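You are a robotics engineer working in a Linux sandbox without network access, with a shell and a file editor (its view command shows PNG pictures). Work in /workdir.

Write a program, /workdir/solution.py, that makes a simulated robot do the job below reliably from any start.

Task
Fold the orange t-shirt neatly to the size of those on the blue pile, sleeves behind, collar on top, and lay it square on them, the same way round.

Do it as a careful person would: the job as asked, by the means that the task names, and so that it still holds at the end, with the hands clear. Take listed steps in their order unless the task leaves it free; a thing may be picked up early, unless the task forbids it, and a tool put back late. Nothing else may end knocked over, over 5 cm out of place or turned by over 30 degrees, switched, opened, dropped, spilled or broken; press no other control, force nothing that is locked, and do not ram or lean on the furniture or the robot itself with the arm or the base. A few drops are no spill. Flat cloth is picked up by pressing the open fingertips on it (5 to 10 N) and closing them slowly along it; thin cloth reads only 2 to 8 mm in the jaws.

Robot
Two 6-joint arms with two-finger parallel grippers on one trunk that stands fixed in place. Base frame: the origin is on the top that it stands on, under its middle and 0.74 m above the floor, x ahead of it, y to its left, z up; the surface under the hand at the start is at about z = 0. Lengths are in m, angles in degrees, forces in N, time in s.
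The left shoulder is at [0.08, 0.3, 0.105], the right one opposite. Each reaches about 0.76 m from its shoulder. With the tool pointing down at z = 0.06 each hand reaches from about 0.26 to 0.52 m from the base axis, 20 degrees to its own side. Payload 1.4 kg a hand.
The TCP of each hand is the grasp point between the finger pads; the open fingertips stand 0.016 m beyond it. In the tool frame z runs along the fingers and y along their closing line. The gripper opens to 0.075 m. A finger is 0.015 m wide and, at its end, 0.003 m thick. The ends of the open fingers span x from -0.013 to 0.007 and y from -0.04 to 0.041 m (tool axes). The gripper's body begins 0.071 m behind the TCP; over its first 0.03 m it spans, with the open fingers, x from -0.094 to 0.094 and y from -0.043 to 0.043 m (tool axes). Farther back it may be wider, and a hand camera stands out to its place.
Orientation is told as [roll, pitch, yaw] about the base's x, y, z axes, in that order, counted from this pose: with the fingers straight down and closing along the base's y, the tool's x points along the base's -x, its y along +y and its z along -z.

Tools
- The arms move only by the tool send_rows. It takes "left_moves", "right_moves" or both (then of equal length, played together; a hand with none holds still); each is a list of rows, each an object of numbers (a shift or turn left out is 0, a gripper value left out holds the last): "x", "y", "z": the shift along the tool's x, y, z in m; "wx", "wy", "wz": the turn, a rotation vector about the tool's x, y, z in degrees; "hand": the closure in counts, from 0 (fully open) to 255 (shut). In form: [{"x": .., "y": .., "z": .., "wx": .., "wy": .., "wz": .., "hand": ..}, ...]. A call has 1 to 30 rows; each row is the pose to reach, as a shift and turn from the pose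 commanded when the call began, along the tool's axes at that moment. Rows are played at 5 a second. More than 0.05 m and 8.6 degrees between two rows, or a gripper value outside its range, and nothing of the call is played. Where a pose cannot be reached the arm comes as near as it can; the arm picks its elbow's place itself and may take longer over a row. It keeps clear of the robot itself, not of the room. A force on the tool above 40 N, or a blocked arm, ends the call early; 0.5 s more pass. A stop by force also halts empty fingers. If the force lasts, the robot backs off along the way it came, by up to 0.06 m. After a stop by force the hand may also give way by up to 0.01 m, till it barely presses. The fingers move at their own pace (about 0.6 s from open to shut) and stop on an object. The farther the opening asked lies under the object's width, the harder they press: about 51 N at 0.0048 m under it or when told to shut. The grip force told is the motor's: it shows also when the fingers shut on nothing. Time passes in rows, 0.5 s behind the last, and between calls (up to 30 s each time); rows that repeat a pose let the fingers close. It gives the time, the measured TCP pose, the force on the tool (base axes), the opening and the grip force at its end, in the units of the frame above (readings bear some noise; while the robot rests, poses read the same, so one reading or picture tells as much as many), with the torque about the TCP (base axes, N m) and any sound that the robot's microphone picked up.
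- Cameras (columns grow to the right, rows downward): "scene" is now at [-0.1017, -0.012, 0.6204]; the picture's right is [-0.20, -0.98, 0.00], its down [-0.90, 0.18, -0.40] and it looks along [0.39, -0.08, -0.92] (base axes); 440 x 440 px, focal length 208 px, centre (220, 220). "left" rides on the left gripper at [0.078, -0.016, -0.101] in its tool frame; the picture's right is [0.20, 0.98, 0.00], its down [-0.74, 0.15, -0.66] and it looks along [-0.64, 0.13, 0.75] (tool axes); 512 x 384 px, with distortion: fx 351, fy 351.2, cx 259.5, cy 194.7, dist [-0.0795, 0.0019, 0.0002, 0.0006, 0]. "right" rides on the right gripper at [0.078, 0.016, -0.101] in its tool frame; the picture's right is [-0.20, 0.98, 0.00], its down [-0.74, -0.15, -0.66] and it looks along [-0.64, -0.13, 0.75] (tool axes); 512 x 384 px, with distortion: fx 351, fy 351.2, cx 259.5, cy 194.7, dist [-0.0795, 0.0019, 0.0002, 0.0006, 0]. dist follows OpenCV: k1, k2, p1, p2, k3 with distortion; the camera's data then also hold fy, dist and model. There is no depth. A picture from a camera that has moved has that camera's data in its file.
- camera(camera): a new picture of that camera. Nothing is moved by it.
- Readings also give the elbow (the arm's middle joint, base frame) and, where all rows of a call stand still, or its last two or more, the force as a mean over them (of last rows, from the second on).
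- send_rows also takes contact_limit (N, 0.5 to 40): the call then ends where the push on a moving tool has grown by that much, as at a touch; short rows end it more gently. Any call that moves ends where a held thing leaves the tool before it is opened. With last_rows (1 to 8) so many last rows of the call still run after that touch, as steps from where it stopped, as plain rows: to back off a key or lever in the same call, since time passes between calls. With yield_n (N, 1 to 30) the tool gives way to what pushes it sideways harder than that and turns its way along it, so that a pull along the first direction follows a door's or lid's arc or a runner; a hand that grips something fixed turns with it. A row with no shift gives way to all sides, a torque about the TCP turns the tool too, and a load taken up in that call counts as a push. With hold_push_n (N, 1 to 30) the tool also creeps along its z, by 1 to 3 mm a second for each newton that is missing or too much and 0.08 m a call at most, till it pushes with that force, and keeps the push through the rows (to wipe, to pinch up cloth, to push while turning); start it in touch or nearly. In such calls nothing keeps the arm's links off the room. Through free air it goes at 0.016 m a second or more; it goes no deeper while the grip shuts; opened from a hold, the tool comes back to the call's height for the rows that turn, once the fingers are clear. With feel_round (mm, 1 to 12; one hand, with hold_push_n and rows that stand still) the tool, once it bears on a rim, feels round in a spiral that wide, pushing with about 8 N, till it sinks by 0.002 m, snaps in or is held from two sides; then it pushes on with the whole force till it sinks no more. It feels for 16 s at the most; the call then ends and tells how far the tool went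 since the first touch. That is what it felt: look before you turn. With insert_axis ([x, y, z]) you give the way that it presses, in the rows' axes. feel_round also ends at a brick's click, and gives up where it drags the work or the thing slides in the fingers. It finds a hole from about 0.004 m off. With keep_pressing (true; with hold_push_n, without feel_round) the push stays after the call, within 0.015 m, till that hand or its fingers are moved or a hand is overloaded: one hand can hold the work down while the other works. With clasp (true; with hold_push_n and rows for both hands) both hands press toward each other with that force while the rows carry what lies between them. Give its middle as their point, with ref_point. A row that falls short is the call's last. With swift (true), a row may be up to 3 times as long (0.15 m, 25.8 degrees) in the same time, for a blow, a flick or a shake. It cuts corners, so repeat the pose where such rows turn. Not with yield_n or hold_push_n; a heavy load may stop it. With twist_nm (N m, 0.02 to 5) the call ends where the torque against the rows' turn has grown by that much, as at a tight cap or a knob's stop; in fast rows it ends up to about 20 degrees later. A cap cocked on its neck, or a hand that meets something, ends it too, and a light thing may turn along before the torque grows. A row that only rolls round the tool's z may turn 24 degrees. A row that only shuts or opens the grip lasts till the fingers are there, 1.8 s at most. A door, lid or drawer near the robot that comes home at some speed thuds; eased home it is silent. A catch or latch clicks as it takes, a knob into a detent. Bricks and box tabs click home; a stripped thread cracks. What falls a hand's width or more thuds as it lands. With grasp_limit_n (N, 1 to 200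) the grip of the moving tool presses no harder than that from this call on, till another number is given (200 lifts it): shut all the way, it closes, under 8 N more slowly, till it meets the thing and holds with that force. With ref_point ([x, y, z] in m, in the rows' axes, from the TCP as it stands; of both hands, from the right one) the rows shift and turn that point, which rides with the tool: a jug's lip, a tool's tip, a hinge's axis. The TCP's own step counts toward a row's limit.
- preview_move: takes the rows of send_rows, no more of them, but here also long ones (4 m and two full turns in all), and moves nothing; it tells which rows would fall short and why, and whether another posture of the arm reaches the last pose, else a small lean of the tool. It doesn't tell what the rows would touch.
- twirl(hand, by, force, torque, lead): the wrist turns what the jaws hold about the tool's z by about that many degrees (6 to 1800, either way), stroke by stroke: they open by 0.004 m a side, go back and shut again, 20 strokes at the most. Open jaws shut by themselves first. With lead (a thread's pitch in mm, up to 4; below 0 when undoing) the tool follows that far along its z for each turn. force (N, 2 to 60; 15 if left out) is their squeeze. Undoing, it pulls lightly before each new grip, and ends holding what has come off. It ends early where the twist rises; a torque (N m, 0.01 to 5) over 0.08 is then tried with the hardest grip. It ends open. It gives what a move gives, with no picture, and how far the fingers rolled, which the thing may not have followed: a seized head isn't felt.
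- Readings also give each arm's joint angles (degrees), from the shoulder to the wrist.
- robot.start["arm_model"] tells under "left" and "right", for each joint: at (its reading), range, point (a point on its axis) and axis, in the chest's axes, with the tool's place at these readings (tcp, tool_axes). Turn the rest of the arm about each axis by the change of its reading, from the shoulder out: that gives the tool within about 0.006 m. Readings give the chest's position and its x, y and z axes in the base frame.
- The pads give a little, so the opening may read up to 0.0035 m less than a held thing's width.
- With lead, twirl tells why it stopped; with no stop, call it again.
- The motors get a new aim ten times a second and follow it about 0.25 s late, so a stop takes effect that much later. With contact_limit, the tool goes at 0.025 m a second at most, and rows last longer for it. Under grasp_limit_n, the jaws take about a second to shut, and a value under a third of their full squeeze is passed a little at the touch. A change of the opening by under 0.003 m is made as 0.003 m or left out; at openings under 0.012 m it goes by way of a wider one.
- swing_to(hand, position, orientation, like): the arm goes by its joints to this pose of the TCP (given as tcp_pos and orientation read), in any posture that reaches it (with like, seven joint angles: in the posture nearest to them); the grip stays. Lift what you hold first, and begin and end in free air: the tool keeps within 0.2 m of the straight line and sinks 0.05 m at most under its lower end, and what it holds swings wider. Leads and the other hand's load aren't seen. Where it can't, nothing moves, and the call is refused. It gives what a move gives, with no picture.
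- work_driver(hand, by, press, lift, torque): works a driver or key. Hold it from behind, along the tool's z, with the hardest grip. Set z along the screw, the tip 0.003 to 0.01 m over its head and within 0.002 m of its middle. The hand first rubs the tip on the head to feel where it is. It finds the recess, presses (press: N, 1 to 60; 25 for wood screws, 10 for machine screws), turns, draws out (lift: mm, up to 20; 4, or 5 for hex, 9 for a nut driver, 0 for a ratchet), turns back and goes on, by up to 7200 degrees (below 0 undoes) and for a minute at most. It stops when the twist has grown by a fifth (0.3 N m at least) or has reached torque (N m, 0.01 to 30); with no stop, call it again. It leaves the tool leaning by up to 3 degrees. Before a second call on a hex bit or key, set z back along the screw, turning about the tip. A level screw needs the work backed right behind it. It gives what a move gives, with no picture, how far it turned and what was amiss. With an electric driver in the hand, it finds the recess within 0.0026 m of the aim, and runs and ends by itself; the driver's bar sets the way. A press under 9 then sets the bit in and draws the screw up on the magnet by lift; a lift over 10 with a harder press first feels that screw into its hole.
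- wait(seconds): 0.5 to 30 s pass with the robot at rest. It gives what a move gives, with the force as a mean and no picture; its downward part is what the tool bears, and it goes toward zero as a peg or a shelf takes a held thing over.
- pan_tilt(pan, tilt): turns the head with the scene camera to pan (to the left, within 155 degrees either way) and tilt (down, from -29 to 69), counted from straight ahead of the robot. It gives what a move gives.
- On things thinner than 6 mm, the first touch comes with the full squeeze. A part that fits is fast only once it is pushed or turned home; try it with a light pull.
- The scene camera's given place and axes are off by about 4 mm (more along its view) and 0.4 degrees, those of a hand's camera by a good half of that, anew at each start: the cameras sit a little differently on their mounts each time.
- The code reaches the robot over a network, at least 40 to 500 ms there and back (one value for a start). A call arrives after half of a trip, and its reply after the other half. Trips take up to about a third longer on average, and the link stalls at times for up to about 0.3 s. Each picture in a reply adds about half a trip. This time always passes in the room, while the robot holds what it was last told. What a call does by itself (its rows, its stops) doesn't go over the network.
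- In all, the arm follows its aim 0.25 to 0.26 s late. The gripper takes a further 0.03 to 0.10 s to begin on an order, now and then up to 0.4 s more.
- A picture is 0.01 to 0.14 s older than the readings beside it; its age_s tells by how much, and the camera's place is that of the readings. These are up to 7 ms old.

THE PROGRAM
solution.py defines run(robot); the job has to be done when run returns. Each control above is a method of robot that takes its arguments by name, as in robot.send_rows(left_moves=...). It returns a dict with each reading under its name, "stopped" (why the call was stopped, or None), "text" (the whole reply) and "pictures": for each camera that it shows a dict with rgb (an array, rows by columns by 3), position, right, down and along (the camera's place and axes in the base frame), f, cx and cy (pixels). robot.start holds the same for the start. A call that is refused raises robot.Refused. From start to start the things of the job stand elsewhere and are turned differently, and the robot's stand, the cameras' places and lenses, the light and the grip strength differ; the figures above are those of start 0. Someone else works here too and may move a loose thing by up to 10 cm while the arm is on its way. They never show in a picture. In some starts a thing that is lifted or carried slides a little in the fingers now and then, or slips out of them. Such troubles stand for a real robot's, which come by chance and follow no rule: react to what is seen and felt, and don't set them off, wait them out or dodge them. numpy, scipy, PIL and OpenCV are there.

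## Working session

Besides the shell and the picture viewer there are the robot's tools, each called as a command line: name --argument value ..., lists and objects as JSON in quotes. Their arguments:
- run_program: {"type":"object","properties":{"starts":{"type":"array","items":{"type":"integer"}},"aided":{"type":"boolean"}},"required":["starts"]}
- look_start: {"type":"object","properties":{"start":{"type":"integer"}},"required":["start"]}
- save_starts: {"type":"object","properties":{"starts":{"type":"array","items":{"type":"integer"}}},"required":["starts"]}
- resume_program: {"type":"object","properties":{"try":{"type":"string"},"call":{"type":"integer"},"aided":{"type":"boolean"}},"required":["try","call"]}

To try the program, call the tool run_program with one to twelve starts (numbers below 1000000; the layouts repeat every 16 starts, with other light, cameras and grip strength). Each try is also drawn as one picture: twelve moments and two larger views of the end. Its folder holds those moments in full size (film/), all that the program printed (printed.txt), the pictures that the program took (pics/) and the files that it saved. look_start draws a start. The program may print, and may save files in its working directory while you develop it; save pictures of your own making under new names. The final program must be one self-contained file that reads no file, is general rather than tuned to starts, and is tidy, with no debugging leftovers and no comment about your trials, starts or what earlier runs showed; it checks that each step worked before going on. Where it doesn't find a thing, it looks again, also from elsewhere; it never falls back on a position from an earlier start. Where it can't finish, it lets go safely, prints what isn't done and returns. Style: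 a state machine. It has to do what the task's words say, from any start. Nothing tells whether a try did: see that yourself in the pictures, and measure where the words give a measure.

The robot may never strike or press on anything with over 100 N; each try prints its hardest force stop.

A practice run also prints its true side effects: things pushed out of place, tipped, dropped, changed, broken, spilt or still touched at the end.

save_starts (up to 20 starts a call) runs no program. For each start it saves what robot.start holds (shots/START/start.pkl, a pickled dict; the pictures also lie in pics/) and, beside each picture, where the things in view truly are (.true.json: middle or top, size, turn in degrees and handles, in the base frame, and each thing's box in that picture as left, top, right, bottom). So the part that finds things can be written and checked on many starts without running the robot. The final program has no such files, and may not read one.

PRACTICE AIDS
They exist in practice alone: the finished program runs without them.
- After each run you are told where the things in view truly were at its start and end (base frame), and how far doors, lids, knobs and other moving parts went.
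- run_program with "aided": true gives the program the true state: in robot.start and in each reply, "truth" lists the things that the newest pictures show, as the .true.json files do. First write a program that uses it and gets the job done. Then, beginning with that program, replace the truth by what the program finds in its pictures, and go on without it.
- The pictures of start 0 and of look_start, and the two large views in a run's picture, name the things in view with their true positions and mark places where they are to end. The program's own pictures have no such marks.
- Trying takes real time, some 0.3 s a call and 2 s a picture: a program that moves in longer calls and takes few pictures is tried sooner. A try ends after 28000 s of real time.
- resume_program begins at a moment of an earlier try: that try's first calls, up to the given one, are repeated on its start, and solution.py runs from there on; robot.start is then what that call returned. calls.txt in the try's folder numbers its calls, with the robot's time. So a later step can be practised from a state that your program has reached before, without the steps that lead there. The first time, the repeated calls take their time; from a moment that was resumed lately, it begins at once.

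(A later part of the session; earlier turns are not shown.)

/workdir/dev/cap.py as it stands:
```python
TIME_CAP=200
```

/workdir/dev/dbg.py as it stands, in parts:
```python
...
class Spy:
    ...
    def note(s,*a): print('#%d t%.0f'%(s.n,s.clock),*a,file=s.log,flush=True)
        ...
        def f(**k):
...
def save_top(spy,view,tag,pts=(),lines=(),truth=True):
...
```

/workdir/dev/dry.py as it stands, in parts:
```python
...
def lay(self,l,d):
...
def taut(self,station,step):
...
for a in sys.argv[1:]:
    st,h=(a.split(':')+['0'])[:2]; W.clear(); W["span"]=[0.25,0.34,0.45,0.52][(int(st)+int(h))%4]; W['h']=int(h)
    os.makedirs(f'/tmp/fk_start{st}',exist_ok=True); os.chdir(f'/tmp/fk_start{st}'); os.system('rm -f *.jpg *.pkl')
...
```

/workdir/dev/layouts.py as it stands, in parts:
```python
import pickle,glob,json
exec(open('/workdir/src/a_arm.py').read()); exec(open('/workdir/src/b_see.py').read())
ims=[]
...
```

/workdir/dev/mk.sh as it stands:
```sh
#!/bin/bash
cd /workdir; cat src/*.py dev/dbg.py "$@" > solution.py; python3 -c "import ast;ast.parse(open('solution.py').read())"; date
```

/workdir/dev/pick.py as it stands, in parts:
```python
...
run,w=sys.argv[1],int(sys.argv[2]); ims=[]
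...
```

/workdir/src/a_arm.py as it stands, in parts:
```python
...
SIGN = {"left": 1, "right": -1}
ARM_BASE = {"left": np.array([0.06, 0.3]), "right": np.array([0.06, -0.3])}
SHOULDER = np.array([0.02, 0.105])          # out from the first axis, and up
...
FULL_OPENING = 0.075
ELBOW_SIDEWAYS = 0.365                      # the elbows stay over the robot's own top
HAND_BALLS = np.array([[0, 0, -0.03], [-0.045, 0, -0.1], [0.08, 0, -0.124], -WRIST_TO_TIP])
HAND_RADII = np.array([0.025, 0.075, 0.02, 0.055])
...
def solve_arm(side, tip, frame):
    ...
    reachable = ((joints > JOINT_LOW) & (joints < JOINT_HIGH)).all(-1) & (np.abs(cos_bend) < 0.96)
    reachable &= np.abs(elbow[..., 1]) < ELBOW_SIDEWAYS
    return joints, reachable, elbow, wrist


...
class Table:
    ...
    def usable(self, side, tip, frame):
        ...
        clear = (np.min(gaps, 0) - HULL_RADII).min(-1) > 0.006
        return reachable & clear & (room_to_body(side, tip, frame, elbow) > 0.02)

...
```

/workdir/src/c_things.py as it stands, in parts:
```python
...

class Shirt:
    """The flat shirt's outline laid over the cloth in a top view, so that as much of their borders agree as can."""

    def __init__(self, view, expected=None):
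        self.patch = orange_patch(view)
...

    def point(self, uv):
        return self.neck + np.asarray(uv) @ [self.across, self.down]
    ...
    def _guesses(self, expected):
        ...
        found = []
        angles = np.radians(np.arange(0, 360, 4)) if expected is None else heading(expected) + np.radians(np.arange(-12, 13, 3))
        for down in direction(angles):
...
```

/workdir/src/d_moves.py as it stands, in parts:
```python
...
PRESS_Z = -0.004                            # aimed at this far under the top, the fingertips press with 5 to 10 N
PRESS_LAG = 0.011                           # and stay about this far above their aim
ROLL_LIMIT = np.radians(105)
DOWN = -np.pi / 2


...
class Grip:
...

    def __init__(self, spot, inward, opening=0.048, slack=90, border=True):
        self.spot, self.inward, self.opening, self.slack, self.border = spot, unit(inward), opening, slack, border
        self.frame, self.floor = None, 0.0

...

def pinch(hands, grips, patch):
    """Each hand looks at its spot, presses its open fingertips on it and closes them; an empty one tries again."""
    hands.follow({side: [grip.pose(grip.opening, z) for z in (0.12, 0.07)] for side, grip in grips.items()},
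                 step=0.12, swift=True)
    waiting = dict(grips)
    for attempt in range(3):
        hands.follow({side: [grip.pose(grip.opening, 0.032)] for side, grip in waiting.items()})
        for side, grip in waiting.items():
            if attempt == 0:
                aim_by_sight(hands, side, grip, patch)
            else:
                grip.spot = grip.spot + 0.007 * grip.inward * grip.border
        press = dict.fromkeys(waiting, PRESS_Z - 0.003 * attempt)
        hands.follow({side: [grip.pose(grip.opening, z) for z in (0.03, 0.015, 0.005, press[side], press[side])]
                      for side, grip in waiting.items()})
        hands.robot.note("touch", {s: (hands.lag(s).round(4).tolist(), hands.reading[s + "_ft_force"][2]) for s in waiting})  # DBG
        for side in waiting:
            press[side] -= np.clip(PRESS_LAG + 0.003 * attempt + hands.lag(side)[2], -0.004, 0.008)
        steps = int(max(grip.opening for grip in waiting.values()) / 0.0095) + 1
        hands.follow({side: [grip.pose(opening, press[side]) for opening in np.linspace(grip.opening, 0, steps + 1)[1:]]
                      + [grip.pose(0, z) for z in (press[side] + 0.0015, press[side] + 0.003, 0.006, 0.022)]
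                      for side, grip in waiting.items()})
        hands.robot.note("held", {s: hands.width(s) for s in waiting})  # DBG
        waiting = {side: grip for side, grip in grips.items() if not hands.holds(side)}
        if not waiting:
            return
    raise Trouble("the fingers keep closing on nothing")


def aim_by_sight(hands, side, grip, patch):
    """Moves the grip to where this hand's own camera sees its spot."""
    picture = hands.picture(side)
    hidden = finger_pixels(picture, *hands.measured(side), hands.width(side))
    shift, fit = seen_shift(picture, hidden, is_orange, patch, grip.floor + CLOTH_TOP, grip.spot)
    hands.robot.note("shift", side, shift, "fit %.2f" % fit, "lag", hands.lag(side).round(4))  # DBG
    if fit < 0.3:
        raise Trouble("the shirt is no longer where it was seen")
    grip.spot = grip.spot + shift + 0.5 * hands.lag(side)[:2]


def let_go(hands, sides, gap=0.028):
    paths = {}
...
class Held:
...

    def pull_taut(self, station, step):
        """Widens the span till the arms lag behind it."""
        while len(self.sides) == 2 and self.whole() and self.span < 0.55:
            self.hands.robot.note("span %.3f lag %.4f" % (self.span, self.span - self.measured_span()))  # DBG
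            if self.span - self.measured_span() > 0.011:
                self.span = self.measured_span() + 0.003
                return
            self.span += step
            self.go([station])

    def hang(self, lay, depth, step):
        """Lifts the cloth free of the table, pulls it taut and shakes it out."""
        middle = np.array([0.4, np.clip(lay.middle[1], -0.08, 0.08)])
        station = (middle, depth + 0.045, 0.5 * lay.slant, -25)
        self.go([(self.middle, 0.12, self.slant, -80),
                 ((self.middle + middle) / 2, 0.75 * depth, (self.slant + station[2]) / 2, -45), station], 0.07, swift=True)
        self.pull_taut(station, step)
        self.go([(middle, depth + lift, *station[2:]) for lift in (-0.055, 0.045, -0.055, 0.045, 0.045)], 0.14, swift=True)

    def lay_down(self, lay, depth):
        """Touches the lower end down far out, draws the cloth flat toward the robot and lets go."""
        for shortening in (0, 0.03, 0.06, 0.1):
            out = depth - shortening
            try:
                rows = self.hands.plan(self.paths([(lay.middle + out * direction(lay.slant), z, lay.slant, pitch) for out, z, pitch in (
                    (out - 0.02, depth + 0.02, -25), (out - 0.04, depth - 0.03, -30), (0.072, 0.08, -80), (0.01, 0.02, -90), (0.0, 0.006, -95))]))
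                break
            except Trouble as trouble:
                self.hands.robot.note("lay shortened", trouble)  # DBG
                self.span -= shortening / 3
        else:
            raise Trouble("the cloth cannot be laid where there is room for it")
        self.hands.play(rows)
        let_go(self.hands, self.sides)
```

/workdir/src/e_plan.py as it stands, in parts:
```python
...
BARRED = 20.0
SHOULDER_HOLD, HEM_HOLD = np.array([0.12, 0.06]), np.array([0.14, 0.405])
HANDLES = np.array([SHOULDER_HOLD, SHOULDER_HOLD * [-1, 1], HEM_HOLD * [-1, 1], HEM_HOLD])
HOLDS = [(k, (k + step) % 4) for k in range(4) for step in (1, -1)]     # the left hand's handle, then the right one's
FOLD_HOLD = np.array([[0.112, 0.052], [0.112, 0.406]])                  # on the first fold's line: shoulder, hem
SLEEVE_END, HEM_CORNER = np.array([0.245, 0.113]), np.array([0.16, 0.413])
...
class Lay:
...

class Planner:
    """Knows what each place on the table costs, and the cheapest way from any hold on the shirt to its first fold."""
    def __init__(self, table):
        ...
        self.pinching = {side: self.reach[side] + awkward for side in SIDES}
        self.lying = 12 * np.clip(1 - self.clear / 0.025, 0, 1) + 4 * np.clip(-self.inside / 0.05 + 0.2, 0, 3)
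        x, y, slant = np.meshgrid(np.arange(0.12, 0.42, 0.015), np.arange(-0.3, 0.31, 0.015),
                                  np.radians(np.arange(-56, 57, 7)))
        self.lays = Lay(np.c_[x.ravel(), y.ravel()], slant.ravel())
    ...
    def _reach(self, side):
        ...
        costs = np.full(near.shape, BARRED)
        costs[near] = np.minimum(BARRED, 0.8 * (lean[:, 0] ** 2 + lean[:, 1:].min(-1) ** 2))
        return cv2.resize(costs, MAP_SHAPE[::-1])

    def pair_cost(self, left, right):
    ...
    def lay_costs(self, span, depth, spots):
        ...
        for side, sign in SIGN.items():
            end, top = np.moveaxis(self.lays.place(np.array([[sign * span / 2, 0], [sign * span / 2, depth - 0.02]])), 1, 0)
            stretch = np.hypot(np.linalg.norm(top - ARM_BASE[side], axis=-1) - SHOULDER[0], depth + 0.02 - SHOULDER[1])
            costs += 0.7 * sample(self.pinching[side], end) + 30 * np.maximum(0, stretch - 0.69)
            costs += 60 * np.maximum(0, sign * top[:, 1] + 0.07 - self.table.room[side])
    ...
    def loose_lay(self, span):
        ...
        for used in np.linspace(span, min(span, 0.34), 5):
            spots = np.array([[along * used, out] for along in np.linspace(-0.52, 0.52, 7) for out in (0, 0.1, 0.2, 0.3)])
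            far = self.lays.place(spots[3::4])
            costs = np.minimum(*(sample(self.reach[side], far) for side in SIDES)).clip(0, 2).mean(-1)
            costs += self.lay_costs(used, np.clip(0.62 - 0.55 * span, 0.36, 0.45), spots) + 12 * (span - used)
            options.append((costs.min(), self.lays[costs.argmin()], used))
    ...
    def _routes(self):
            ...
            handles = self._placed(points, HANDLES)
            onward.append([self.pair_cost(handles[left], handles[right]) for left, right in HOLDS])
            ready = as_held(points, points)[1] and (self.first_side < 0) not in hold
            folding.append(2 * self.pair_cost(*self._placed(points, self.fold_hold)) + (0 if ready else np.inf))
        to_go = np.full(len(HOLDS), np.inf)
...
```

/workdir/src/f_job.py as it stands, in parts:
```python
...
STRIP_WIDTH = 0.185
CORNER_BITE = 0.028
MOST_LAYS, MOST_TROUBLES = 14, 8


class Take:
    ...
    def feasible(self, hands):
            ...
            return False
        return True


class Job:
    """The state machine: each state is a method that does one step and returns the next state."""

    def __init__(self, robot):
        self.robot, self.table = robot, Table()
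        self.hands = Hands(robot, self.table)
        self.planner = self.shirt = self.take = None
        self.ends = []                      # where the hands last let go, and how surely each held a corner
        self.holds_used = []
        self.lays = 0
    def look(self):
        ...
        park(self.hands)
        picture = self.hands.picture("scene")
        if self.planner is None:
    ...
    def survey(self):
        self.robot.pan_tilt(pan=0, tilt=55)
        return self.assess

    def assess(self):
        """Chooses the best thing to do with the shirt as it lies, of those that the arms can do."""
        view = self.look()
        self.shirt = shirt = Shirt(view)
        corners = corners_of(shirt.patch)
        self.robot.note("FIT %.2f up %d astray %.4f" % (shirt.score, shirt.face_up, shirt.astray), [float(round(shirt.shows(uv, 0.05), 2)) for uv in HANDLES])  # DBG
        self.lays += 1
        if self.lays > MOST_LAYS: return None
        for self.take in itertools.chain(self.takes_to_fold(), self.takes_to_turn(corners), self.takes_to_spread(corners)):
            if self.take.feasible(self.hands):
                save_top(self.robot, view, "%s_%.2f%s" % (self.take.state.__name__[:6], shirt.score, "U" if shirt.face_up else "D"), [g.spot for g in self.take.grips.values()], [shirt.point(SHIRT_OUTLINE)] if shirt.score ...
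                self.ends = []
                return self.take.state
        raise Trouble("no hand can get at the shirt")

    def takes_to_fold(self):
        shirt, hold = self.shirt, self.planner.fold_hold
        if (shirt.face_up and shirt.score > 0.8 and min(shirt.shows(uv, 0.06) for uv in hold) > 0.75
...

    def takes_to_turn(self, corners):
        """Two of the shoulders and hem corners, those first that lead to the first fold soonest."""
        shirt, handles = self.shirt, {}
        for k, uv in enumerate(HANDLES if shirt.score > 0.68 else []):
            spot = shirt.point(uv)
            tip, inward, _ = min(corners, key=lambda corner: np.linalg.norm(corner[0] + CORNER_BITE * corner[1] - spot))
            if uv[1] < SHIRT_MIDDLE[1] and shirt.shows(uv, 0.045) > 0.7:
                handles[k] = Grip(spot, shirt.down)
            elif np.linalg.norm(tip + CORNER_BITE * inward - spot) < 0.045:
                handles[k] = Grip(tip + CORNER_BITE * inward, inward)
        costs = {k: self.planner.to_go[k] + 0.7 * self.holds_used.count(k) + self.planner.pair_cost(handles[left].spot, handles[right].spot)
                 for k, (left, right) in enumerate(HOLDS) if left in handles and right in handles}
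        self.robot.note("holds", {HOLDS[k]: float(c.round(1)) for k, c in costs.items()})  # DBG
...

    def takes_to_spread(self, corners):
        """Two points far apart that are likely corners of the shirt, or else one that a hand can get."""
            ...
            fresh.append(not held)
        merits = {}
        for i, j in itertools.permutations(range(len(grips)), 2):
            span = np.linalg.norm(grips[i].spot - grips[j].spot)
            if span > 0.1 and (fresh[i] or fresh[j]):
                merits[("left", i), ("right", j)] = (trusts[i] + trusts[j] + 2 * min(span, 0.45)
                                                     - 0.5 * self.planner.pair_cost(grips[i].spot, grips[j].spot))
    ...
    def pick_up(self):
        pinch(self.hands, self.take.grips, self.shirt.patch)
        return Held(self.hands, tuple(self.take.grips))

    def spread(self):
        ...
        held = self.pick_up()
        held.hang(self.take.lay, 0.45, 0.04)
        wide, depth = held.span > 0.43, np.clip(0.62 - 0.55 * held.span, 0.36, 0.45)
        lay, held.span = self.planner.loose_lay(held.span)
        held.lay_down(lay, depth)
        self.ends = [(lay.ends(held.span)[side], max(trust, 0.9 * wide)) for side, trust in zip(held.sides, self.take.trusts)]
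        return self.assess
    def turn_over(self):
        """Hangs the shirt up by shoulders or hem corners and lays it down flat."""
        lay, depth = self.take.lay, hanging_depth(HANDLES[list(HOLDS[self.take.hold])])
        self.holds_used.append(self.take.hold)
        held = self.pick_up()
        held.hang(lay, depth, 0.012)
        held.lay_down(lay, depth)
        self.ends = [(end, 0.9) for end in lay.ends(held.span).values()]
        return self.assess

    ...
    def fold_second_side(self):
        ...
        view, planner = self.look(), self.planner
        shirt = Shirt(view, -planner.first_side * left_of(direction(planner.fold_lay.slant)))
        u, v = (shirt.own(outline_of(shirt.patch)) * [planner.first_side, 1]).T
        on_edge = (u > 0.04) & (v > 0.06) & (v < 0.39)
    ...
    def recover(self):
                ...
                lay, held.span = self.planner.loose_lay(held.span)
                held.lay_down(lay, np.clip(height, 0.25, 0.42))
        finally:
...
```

View /tmp/a.png

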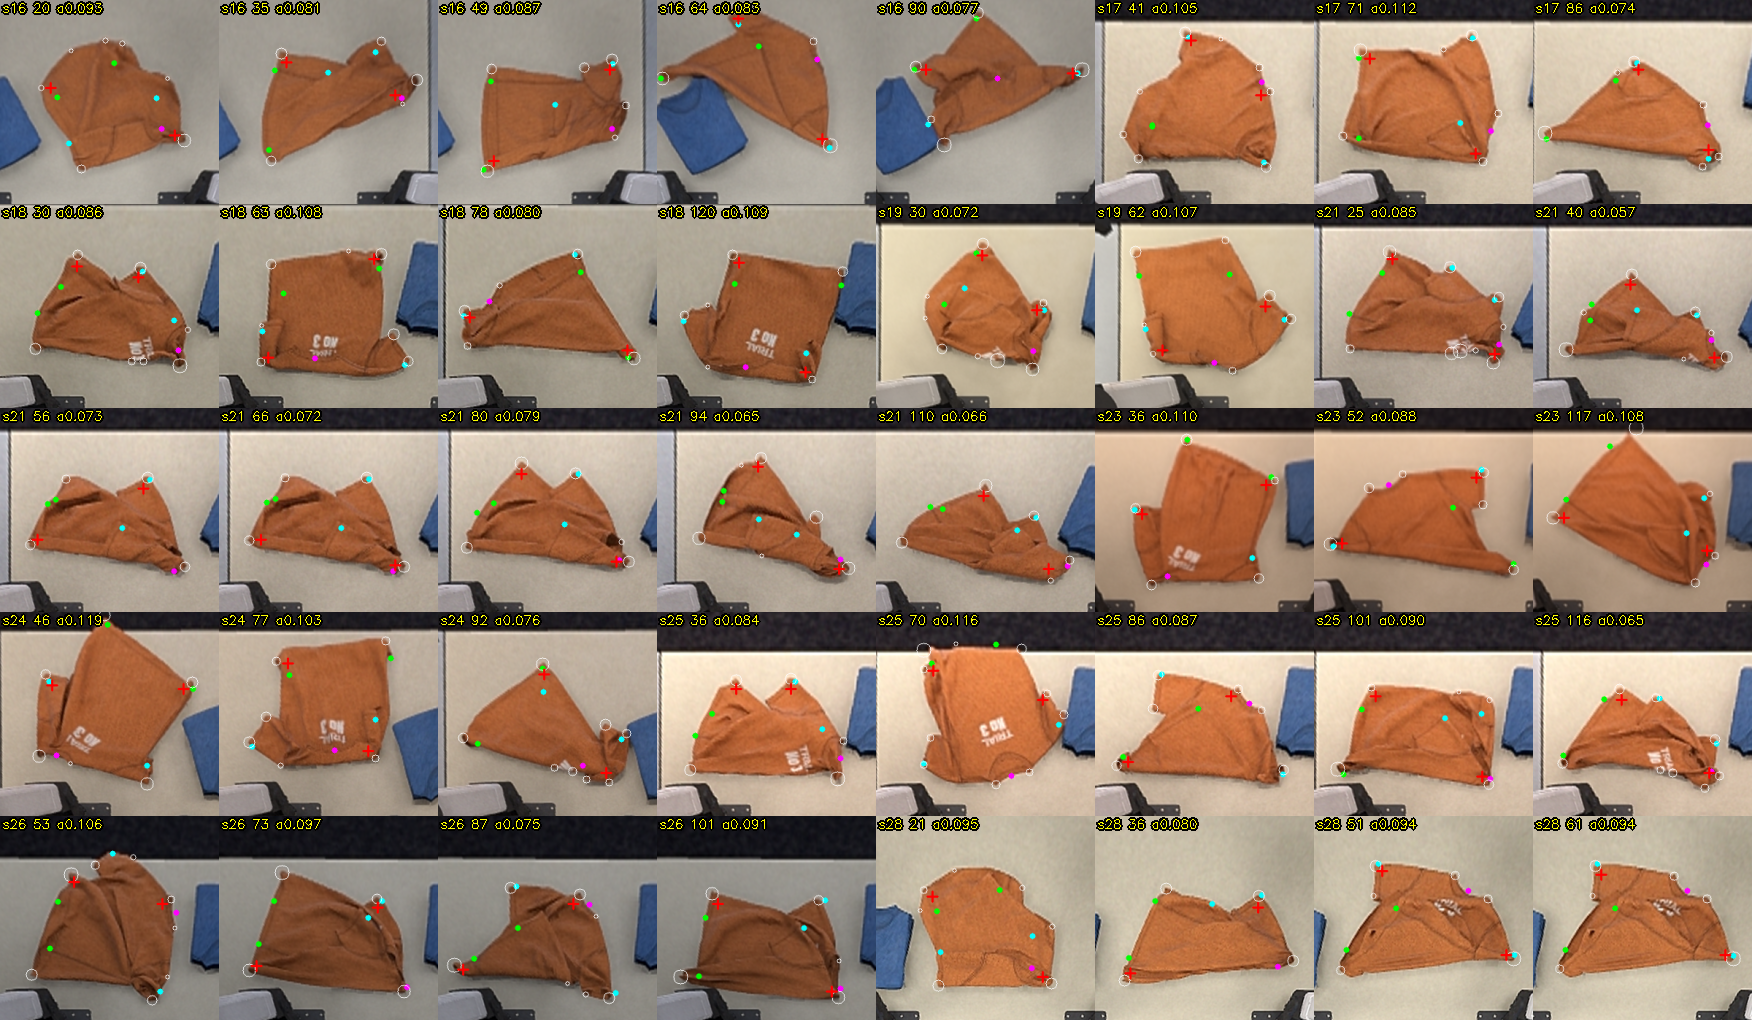

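```bash
cd /workdir; cat > dev/spans.py <<'E'
import sys,glob,re
for d in sorted(glob.glob(f'/workdir/runs/{sys.argv[1]}_*')):
    out=[]; last=None
    for l in open(d+'/log.txt'):
        if ' span ' in l: w=l.split(); last=(float(w[3]),float(w[5]))
        if (' FIT ' in l or 'FOLD1' in l) and last: out.append('%s:%.3f(%.3f)'%(l.split()[0][1:],last[0]-last[1],last[1])); last=None
    print(d.split('_')[-1],' '.join(out))
E
python3 dev/spans.py 067; python3 dev/pick.py 067 880 28:108,118
```

```text
start16 20:0.290(0.014) 35:0.475(0.018) 49:0.389(0.023) 64:0.525(0.017) 78:0.460(0.023)
start17 41:0.361(0.025) 55:0.314(0.013) 71:0.355(0.015) 86:0.497(0.022) 100:0.362(0.016) 116:0.306(0.012)
start18 30:0.393(0.017) 49:0.426(0.015) 63:0.273(0.015) 78:0.487(0.016) 92:0.495(0.011) 120:0.242(0.013)
start19 30:0.249(0.013) 45:0.319(0.015) 62:0.291(0.012) 77:0.407(0.023) 95:0.322(0.014) 116:0.370(0.015)
start21 25:0.436(0.018) 40:0.458(0.014) 56:0.436(0.024) 80:0.439(0.012) 94:0.401(0.023) 110:0.476(0.017)
start23 36:0.303(0.026) 52:0.483(0.014) 66:0.477(0.012) 82:0.295(0.012) 100:0.385(0.014) 116:0.379(0.013)
start24 46:0.279(0.015) 63:0.506(0.008) 77:0.231(0.016) 92:0.425(0.020) 106:0.375(0.021)
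start25 36:0.405(0.013) 56:0.438(0.022) 70:0.254(0.011) 86:0.431(0.022) 101:0.442(0.014) 116:0.449(0.018)
start26 53:0.347(0.014) 73:0.418(0.012) 87:0.427(0.012) 101:0.415(0.013)
start27 21:0.326(0.013) 39:0.304(0.013) 54:0.304(0.013) 86:0.400(0.015) 104:0.398(0.014)
start28 21:0.303(0.028) 36:0.473(0.019) 51:0.485(0.016) 76:0.501(0.024) 93:0.307(0.014) 108:0.348(0.013)
start29 60:0.461(0.012) 77:0.319(0.014) 91:0.283(0.016) 107:0.340(0.016)
```

View /tmp/a.png

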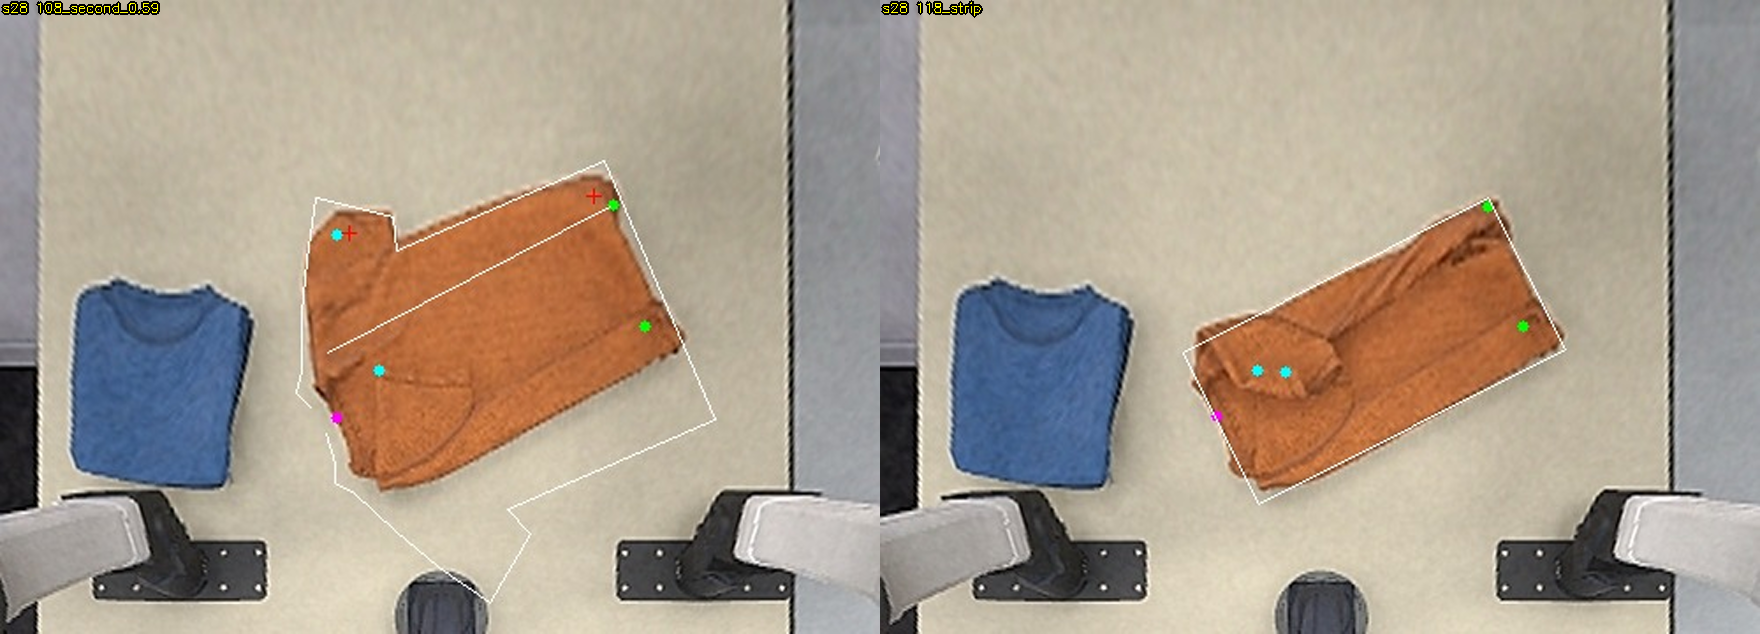

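```bash
cd /workdir; cat > dev/t_face.py <<'E'
exec(open('/workdir/dev/ld.py').read())
import re,os
for d in sorted(glob.glob('/workdir/runs/%s_*'%sys.argv[1])):
    out=[]
    for f in sorted(glob.glob(d+'/t*.jpg')):
        n=int(os.path.basename(f)[1:4]); c=f'{d}/cam{n:03d}.pkl'; m=re.search(r'(\d\.\d\d)([UD])',f)
        if not os.path.exists(c) or not m or float(m.group(1))<0.66: continue
        D=pickle.load(open(c,'rb')); v=top_view(D['pic'],CLOTH_TOP); p=orange_patch(v)
        t=[x for x in D['truth'] if 'orange' in x['name']][0]; C=np.array(t['own_corners'])[:,:2]; nk=np.array(t['neck'][:2])
        h=np.cross(C[1]-C[0],nk-C[0])
        whole=cv2.morphologyEx(p.astype('u1'),cv2.MORPH_CLOSE,disc(6))>0
        r,g,b=np.moveaxis(v.astype(float),-1,0); sat=(r-b)/(r+1); s0=np.median(sat[p])
        w=(signed_distance(whole)>0.005)&(sat<0.6*s0)&(r>0.9*np.median(r[p]))
        out.append('%d%s/%s:%.1f'%(n,m.group(2),'U' if h<0 else 'D',w.sum()*CELL**2*1e4))
    print(d.split('_')[-1],' '.join(out))
E
python3 dev/t_face.py 067 2>/dev/null
```

```text
start16 64D/D:0.0 78D/D:0.0
start17 55U/D:23.7 100D/D:2.5 116D/U:0.0
start18 49D/U:0.7 63D/D:24.3 92D/D:0.0 107D/D:0.0 120D/D:31.7
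start19 45U/D:7.5 77D/U:0.5 95U/D:30.3 116U/D:32.0
start21 
start23 52D/D:0.0 66D/D:0.0 82D/U:0.0 100U/D:13.5
start24 46U/D:25.8 63D/D:0.0 77D/D:27.1 106D/U:0.2
start25 56D/U:0.6 70U/D:31.8
start26 
start27 21D/U:0.0 39U/D:35.4 54U/D:38.2 69U/D:38.0 86D/U:0.0 104U/D:35.1
start28 51U/U:10.6 61U/U:10.8 76D/U:0.8 93U/D:30.8
start29 60D/D:6.0 77D/U:0.3 91D/U:0.1 107U/D:17.0
```

```bash
cd /workdir; python3 - <<'E'
def sub(p,*pairs):
    s=open(p).read()
    for a,b in pairs:
        assert a in s,(p,a)
        s=s.replace(a,b)
    open(p,'w').write(s)
def between(p,a,b,new):
    s=open(p).read(); i=s.index(a); j=s.index(b,i) if b else len(s); open(p,'w').write(s[:i]+new+s[j:])
sub('src/a_arm.py',
 ("    reachable &= np.abs(elbow[..., 1]) < ELBOW_SIDEWAYS\n",""),
 ("ELBOW_SIDEWAYS = 0.365                      # the elbows stay over the robot's own top\n","ELBOW_SIDEWAYS = 0.365                      # the elbows may always go this far out\n"),
 ("        return reachable & clear & (","        clear &= SIGN[side] * elbow[..., 1] < max(ELBOW_SIDEWAYS, self.room[side] - 0.06)\n        return reachable & clear & ("))
between('src/c_things.py',"    def __init__(self, view, expected=None):","    def point(self, uv)",'''    def __init__(self, view, expected=None, face_up=None):
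        self.patch = orange_patch(view)
        self.depth = signed_distance(self.patch)
        fits = [self._refined(*guess) for guess in self._guesses(expected)]
        self.score, self.neck, self.down = max(fits, key=lambda fit: fit[0])
        self.face_up = print_shows(view, self.patch) if face_up is None else face_up
        self.across = left_of(self.down) * (1 if self.face_up else -1)

''')
sub('src/c_things.py',("class Shirt:",'''def print_shows(view, patch):
    """Whether the pale print on the shirt's chest is to be seen."""
    red, blue = view[..., 0] + 1.0, view[..., 2]
    whole = cv2.morphologyEx(patch.astype(np.uint8), cv2.MORPH_CLOSE, disc(6)) > 0
    pale = (1 - blue / red < 0.6 * np.median((1 - blue / red)[patch])) & (red > 0.9 * np.median(red[patch]))
    return (pale & (signed_distance(whole) > 0.005)).sum() * CELL ** 2 > 0.0002


class Shirt:'''),("np.arange(-12, 13, 3)","np.arange(-15, 16, 3)"))
sub('src/d_moves.py',
 ("PRESS_LAG = 0.011                           # and stay about this far above their aim\n","PRESS_LAG = (0.003, 0.022)                  # and stay above their aim by this much, and this share of their reach\nHEAP_TOP = 0.025\n"),
 ("    def __init__(self, spot, inward, opening=0.048, slack=90, border=True):","    def __init__(self, spot, inward, opening=0.048, slack=90, border=True, floor=0.0):"),
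 ("self.frame, self.floor = None, 0.0","self.frame, self.floor = None, floor"))
between('src/d_moves.py',"def pinch(hands","def let_go",'''def pinch(hands, grips, patch):
    """Each hand looks at its spot, presses its open fingertips on it and closes them; an empty one tries again."""
    hands.follow({side: [grip.pose(grip.opening, z) for z in (0.12, 0.07)] for side, grip in grips.items()},
                 step=0.12, swift=True)
    waiting = dict(grips)
    for attempt in range(3):
        hands.follow({side: [grip.pose(grip.opening, 0.032)] for side, grip in waiting.items()})
        for side, grip in waiting.items():
            if attempt > 0:
                grip.spot = grip.spot + 0.009 * grip.inward * grip.border
            elif patch is not None:
                aim_by_sight(hands, side, grip, patch)
        press = dict.fromkeys(waiting, PRESS_Z - 0.002 * attempt)
        hands.follow({side: [grip.pose(grip.opening, z) for z in (0.03, 0.015, 0.005, press[side], press[side])]
                      for side, grip in waiting.items()})
        hands.robot.note("touch", {s: (hands.lag(s).round(4).tolist(), hands.reading[s + "_ft_force"][2]) for s in waiting})  # DBG
        for side, grip in waiting.items():
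            wanted = np.polyval(PRESS_LAG[::-1], np.linalg.norm(grip.spot - ARM_BASE[side])) * (1 + 0.2 * attempt)
            press[side] -= np.clip(wanted + hands.lag(side)[2], -0.012, 0.008 if patch is not None else 0.0)
        steps = int(max(grip.opening for grip in waiting.values()) / 0.0095) + 1
        hands.follow({side: [grip.pose(opening, press[side]) for opening in np.linspace(grip.opening, 0, steps + 1)[1:]]
                      + [grip.pose(0, z) for z in (press[side] + 0.0015, press[side] + 0.003, max(press[side], 0) + 0.006, 0.022)]
                      for side, grip in waiting.items()})
        hands.robot.note("held", {s: hands.width(s) for s in waiting})  # DBG
        waiting = {side: grip for side, grip in grips.items() if not hands.holds(side)}
        if not waiting:
            return
    raise Trouble("the fingers keep closing on nothing")


def aim_by_sight(hands, side, grip, patch):
    """Moves the grip to where this hand's own camera sees its spot."""
    picture = hands.picture(side)
    hidden = finger_pixels(picture, *hands.measured(side), hands.width(side))
    shift, fit = seen_shift(picture, hidden, is_orange, patch, grip.floor + CLOTH_TOP, grip.spot)
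    hands.robot.note("shift", side, shift, "fit %.2f" % fit, "lag", hands.lag(side).round(4), "tilt %.0f" % np.degrees(np.arccos(-grip.frame[2, 2])))  # DBG
    if fit < 0.3:
        raise Trouble("the shirt is no longer where it was seen")
    grip.spot = grip.spot + shift + 0.5 * hands.lag(side)[:2]


''')
between('src/d_moves.py',"    def pull_taut",None,'''    def pull_taut(self, station, step):
        """Widens the span till the arms lag behind it."""
        while len(self.sides) == 2 and self.whole() and self.span < 0.55:
            self.hands.robot.note("span %.3f lag %.4f" % (self.span, self.span - self.measured_span()))  # DBG
            if self.span - self.measured_span() > 0.011:
                self.span = self.measured_span() + 0.001
                return
            self.span += step
            self.go([station])

    def hang(self, lay, depth, step):
        """Lifts the cloth free of the table and pulls it taut."""
        middle = np.array([0.4, np.clip(lay.middle[1], -0.08, 0.08)])
        station = (middle, depth + HANG_CLEAR, 0.5 * lay.slant, -25)
        self.go([(self.middle, 0.12, self.slant, -80),
                 ((self.middle + middle) / 2, 0.75 * depth, (self.slant + station[2]) / 2, -45), station], 0.07, swift=True)
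        self.pull_taut(station, step)

    def lay_down(self, lay, depth):
        """Shakes the cloth out, swings its lower end outward, draws it flat toward the robot and lets go."""
        top, start = depth + HANG_CLEAR, max(depth - 0.145, 0.2)
        for short in (0, 0.02, 0.04, 0.07, 0.1):
            far = depth + SWING_OUT - short
            strokes = [(start, top - drop, -25) for drop in (0, 0.09, 0, 0.09, 0, 0, 0)]
            strokes += [(out, top, -25) for out in np.linspace(start, far, 4)[1:]]
            strokes += [(min(z + 0.003, far - 0.75 * (top - z)), z, np.interp(z, (0.08, top), (-80, -25)))
                        for z in np.linspace(top, 0.09, round(top / 0.06))[1:]]
            strokes += [(0.055, 0.055, -83), (0.027, 0.03, -87), (0.01, 0.017, -91), (0.0, 0.006, -95)]
            try:
                rows = self.hands.plan(self.paths([(lay.middle + out * direction(lay.slant), z, lay.slant, pitch)
                                                   for out, z, pitch in strokes]), 0.1, swift=True)
            except Trouble as trouble:
                self.hands.robot.note("lay shortened", short, trouble)  # DBG
                self.span -= short / 4
                continue
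            self.hands.robot.note("lay", lay.middle.round(3), np.degrees(lay.slant).round(), "depth %.3f" % depth, len(strokes), len(rows[self.sides[0]]))  # DBG
            self.hands.play(rows, swift=True)
            return let_go(self.hands, self.sides)
        raise Trouble("the cloth cannot be laid where there is room for it")
''')
sub('src/d_moves.py',("DOWN = -np.pi / 2\n","HANG_CLEAR, SWING_OUT = 0.055, 0.02         # hanging cloth clears the table by this; it is swung out beyond its place\n"))
sub('src/e_plan.py',
 ("SHOULDER_HOLD, HEM_HOLD = np.array([0.12, 0.06]), np.array([0.14, 0.405])\n","SHOULDER_HOLD, HEM_HOLD, SLEEVE_HOLD = np.array([[0.12, 0.06], [0.14, 0.405], [0.223, 0.112]])\n"),
 ("HEM_HOLD * [-1, 1], HEM_HOLD])\n","HEM_HOLD * [-1, 1], HEM_HOLD, SLEEVE_HOLD, SLEEVE_HOLD * [-1, 1]])\n"),
 ("HOLDS = [(k, (k + step) % 4) for k in range(4) for step in (1, -1)]     # the left hand's handle, then the right one's\n",
  "TOP_HOLDS, HEM_HOLDS, SIDE_HOLDS = [(0, 1), (1, 0), (4, 5), (5, 4)], [(2, 3), (3, 2)], [(0, 3), (3, 0), (1, 2), (2, 1)]\nHOLDS = TOP_HOLDS + HEM_HOLDS + SIDE_HOLDS                              # the left hand's handle, then the right one's\n"),
 ("np.radians(np.arange(-56, 57, 7))","np.radians(np.arange(-70, 71, 7))"),
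 ("        costs[near] = np.minimum(BARRED, 0.8 * (lean[:, 0] ** 2 + lean[:, 1:].min(-1) ** 2))\n",
  "        costs[near] = np.minimum(BARRED, 0.8 * (lean[:, 0] ** 2 + lean[:, 1:].min(-1) ** 2))\n        costs += 10 * np.maximum(0, np.linalg.norm(spots[..., :2] - ARM_BASE[side], axis=-1) - 0.5)\n"),
 ("[sign * span / 2, depth - 0.02]","[sign * span / 2, depth + SWING_OUT]"),
 ("depth + 0.02 - SHOULDER[1])","depth + HANG_CLEAR - SHOULDER[1])"),
 ("stretch - 0.69","stretch - 0.715"),
 ("12 * np.clip(1 - self.clear / 0.025, 0, 1)","25 * np.clip(1 - self.clear / 0.025, 0, 1)"),
 ("spots = np.array([[along * used, out] for along in np.linspace(-0.52, 0.52, 7) for out in (0, 0.1, 0.2, 0.3)])",
  "spots = np.array([[along * min(used, 0.55 - 0.7 * out), out] for along in np.linspace(-0.54, 0.54, 7) for out in (0, 0.1, 0.2, 0.3)])"),
 ("np.clip(0.62 - 0.55 * span, 0.36, 0.45)","loose_depth(span)"),
 ("class Planner:",'''def loose_depth(span):
    """How far down cloth may hang that is held at two unknown points this far apart."""
    return np.clip(0.59 - 0.55 * span, 0.32, 0.43)


class Planner:'''),
 ("            onward.append([self.pair_cost(handles[left], handles[right]) for left, right in HOLDS])\n            ready = as_held(points, points)[1] and (self.first_side < 0) not in hold\n",
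  "            onward.append([self.pair_cost(handles[left], handles[right]) + BARRED * (hold in TOP_HOLDS and (left, right) not in HEM_HOLDS)\n                           for left, right in HOLDS])\n            ready = as_held(points, points)[1] and hold not in TOP_HOLDS and (self.first_side < 0) not in hold\n"))
between('src/f_job.py',"    def assess(self)","    def takes_to_fold",'''    def assess(self):
        """Chooses the best thing to do with the shirt as it lies, of those that the arms can do."""
        view = self.look()
        self.shirt = shirt = Shirt(view, self.expected)
        if shirt.score < 0.55 and self.expected is not None:
            self.shirt, self.expected = shirt, _ = Shirt(view), None
        corners = corners_of(shirt.patch)
        self.robot.note("FIT %.2f up %d exp %d" % (shirt.score, shirt.face_up, self.expected is not None), [float(round(shirt.shows(uv, 0.05), 2)) for uv in HANDLES], "hem %.2f" % shirt.shows([0, SHIRT_LENGTH], 0.15))  # DBG
        self.lays += 1
        if self.lays > MOST_LAYS: return None
        for self.take in itertools.chain(self.takes_to_fold(), self.takes_to_turn(corners), self.takes_to_spread(view)):
            if self.take.feasible(self.hands) and not self.take.repeats(self.missed):
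                save_top(self.robot, view, "%s%s_%.2f%s" % (self.take.state.__name__[:4], "" if self.take.hold is None else "%d%d" % HOLDS[self.take.hold], shirt.score, "U" if shirt.face_up else "D"), [g.spot for g in self.take.grips.values()], [shirt.point(SHIRT_OUTLINE)] if shirt.score > 0.55 else [])  # DBG
                return self.take.state
        raise Trouble("no hand can get at the shirt")

''')
between('src/f_job.py',"    def takes_to_turn","        costs = {k:",'''    def takes_to_turn(self, corners):
        """Two of the shoulders, sleeves and hem corners, those first that lead to the first fold soonest."""
        shirt, handles = self.shirt, {}
        for k, uv in enumerate(HANDLES if shirt.score > (0.66 if self.expected is None else 0.55) else []):
            spot = shirt.point(uv)
            tip, inward, _ = min(corners, key=lambda corner: np.linalg.norm(corner[0] + CORNER_BITE * corner[1] - spot))
            astray = np.linalg.norm(tip + CORNER_BITE * inward - spot)
            if k < 2 and shirt.shows(uv, 0.045) > 0.8:
                handles[k] = Grip(spot, shirt.down)
            elif k >= 4 and astray < 0.06 or k in (2, 3) and astray < 0.04 and shirt.shows([0, SHIRT_LENGTH], 0.15) > 0.5:
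                handles[k] = Grip(tip + CORNER_BITE * inward, inward)
''')
between('src/f_job.py',"    def takes_to_spread","        merits = {}",'''    def takes_to_spread(self, view):
        """Two points far apart that are likely corners of the shirt, or else one that a hand can get."""
        heaped = self.shirt.patch.sum() * CELL ** 2 < HEAP_AREA
        tips, inwards, sharpness = map(np.array, zip(*corners_of(orange_patch(top_view(self.picture, HEAP_TOP)) if heaped else self.shirt.patch)))
        grips = [Grip(tip + 0.035 * inward, inward, 0.065, floor=0.008) if heaped else Grip(tip + CORNER_BITE * inward, inward)
                 for tip, inward in zip(tips, inwards)]
        hung = distance_to_segment(tips, self.ends[0][0], self.ends[-1][0] + 1e-6) if self.ends else np.ones(len(tips))
        trusts, fresh = 0.3 * sharpness + 0.7 * hung / hung.max(), np.ones(len(tips), bool)
        for end, trust in self.ends:
            held = np.linalg.norm(tips - end, axis=1) < 0.06
            trusts[held], fresh[held] = trust * (0.8 + 0.2 * sharpness[held]), False
''')
sub('src/f_job.py',
 ("span > 0.1 and","span > 0.12 and"),("2 * min(span, 0.45)","min(span, 0.45)"),
 ("        pinch(self.hands, self.take.grips, self.shirt.patch)\n",
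  "        self.missed.append([grip.spot for grip in self.take.grips.values()])\n        pinch(self.hands, self.take.grips, self.shirt.patch if self.shirt.patch.sum() * CELL ** 2 >= HEAP_AREA else None)\n        self.ends, self.missed, self.expected = [], [], None\n"),
 ("held.hang(self.take.lay, 0.45, 0.04)\n        wide, depth = held.span > 0.43, np.clip(0.62 - 0.55 * held.span, 0.36, 0.45)\n","held.hang(self.take.lay, 0.43, 0.04)\n        wide, depth = held.span > 0.455, loose_depth(held.span)\n"),
 ("max(trust, 0.9 * wide))","trust * (0.95 if wide else 0.55))"),
 ("lay, depth = self.take.lay, hanging_depth(HANDLES[list(HOLDS[self.take.hold])])\n","lay, hold = self.take.lay, HANDLES[list(HOLDS[self.take.hold])]\n        depth = hanging_depth(hold)\n"),
 ("held.hang(lay, depth, 0.012)","held.hang(lay, depth, 0.015)"),
 ("self.ends = [(end, 0.9) for end in lay.ends(held.span).values()]\n","self.ends = [(end, 0.6) for end in lay.ends(held.span).values()]\n        self.expected = unit(np.subtract(*lay.place(as_held(hold, np.array([[0, 1], [0, 0]]))[0])))\n"),
 ("left_of(direction(planner.fold_lay.slant)))\n        u, v","left_of(direction(planner.fold_lay.slant)), face_up=False)\n        u, v"),
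 ("picture = self.hands.picture(\"scene\")","self.picture = picture = self.hands.picture(\"scene\")"),
 ("self.planner = self.shirt = self.take = None","self.planner = self.picture = self.shirt = self.take = None\n        self.expected = None                # the way from collar to hem, where the last lay tells it\n        self.missed = []                    # spots at which the cloth, as it lies now, could not be pinched"),
 ("CORNER_BITE = 0.028\n","CORNER_BITE = 0.028\nHEAP_AREA = 0.042\n"),
 ("        return True\n\n\nclass Job","        return True\n\n    def repeats(self, missed):\n        spots = [grip.spot for grip in self.grips.values()]\n        return any(len(old) == len(spots) and np.abs(np.subtract(old, spots)).max() < 0.02 for old in missed)\n\n\nclass Job"),
 ("        self.ends = []\n        return self.assess","        return self.assess"),
 ("held.lay_down(lay, np.clip(height, 0.25, 0.42))","held.lay_down(lay, np.clip(height - HANG_CLEAR, 0.3, 0.42))"))
E
sed -i 's/W\["span"\]=\[0.25,0.34,0.45,0.52\]/W["span"]=[0.25,0.34,0.45,0.5]/' dev/dry.py
(python3 dev/dry.py 0:3 1:2 2:1 3:4 4:7 5:6 6:5 7:0 0:2 2:8 4:2 6:9> /tmp/d1.txt 2>&1 &  python3 dev/dry.py 8:3 9:2 10:1 11:4 12:4 13:6 14:5 15:0 8:2 13:3 11:2 12:9> /tmp/d2.txt 2>&1; wait); cat /tmp/d1.txt /tmp/d2.txt | uniq | cut -c1-200; grep "shortened" /tmp/fk_start*/log.txt | cut -c1-150 | head -30; grep " lay " /tmp/fk_start{8,13,1,0}/log.txt
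```

```text
0:3 clock 94 cpu 11 survey spread turn_o turn_o fold_f fold_s inspec
1:2 clock 54 cpu 8 survey spread fold_f fold_s inspec
2:1 clock 94 cpu 10 survey spread turn_o turn_o fold_f fold_s inspec
3:4 clock 76 cpu 10 survey spread turn_o fold_f fold_s inspec
4:7 clock 77 cpu 10 survey spread turn_o fold_f fold_s inspec
5:6 clock 96 cpu 11 survey spread turn_o turn_o fold_f fold_s inspec
6:5 clock 92 cpu 12 survey spread turn_o turn_o fold_f fold_s inspec
7:0 clock 55 cpu 8 survey spread fold_f fold_s inspec
0:2 clock 54 cpu 8 survey spread fold_f fold_s inspec
2:8 clock 95 cpu 11 survey spread turn_o turn_o fold_f fold_s inspec
4:2 clock 56 cpu 8 survey spread fold_f fold_s inspec
6:9 clock 73 cpu 8 survey spread turn_o fold_f fold_s inspec
8:3 clock 94 cpu 12 survey spread turn_o turn_o fold_f fold_s inspec
9:2 clock 55 cpu 6 survey spread fold_f fold_s inspec
10:1 clock 93 cpu 10 survey spread turn_o turn_o fold_f fold_s inspec
11:4 clock 75 cpu 11 survey spread turn_o fold_f fold_s inspec
12:4 clock 55 cpu 8 survey spread fold_f fold_s inspec
13:6 clock 96 cpu 18 survey spread turn_o turn_o fold_f fold_s inspec
14:5 clock 92 cpu 11 survey spread turn_o turn_o fold_f fold_s inspec
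15:0 clock 131 cpu 14 survey spread turn_o turn_o turn_o turn_o fold_f fold_s inspec
8:2 clock 114 cpu 13 survey spread turn_o turn_o turn_o fold_f fold_s inspec
13:3 clock 76 cpu 15 survey spread turn_o fold_f fold_s inspec
11:2 clock 73 cpu 10 survey spread turn_o fold_f fold_s inspec
12:9 clock 93 cpu 12 survey spread turn_o turn_o fold_f fold_s inspec
/tmp/fk_start13/log.txt:#21 t32 lay shortened 0 the arms would come too near each other
/tmp/fk_start13/log.txt:#21 t32 lay shortened 0.02 the arms would come too near each other
/tmp/fk_start13/log.txt:#21 t32 lay shortened 0.04 the arms would come too near each other
/tmp/fk_start13/log.txt:#21 t32 lay shortened 0.07 the arms would come too near each other
/tmp/fk_start8/log.txt:#11 t13 lay [0.195 0.255] -14.0 depth 0.342 20 21
/tmp/fk_start8/log.txt:#21 t32 lay [0.195 0.255] -21.0 depth 0.405 21 23
/tmp/fk_start8/log.txt:#31 t52 lay [0.195 0.27 ] -7.0 depth 0.372 20 22
/tmp/fk_start8/log.txt:#41 t72 lay [0.255 0.27 ] -14.0 depth 0.372 20 22
/tmp/fk_start8/log.txt:#51 t90 lay [0.15  0.285] -21.0 depth 0.362 20 22
/tmp/fk_start13/log.txt:#11 t13 lay [0.135 0.   ] 0.0 depth 0.430 21 21
/tmp/fk_start13/log.txt:#21 t32 lay shortened 0 the arms would come too near each other
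/tmp/fk_start13/log.txt:#21 t32 lay shortened 0.02 the arms would come too near each other
/tmp/fk_start13/log.txt:#21 t32 lay shortened 0.04 the arms would come too near each other
/tmp/fk_start13/log.txt:#21 t32 lay shortened 0.07 the arms would come too near each other
/tmp/fk_start13/log.txt:#21 t32 lay [0.12  0.225] -49.0 depth 0.405 21 24
/tmp/fk_start13/log.txt:#31 t53 lay [0.135 0.09 ] -14.0 depth 0.362 20 20
/tmp/fk_start1/log.txt:#11 t13 lay [0.165 0.195] -7.0 depth 0.320 19 21
/tmp/fk_start1/log.txt:#21 t32 lay [0.21  0.255] -35.0 depth 0.362 20 21
/tmp/fk_start0/log.txt:#11 t12 lay [ 0.21  -0.135] 7.0 depth 0.342 20 20
/tmp/fk_start0/log.txt:#21 t31 lay [ 0.21  -0.165] 21.0 depth 0.362 20 21
```

```bash
cd /workdir; echo "TIME_CAP=210" > dev/cap.py; dev/mk.sh dev/cap.py
```

```text
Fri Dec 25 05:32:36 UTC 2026
```

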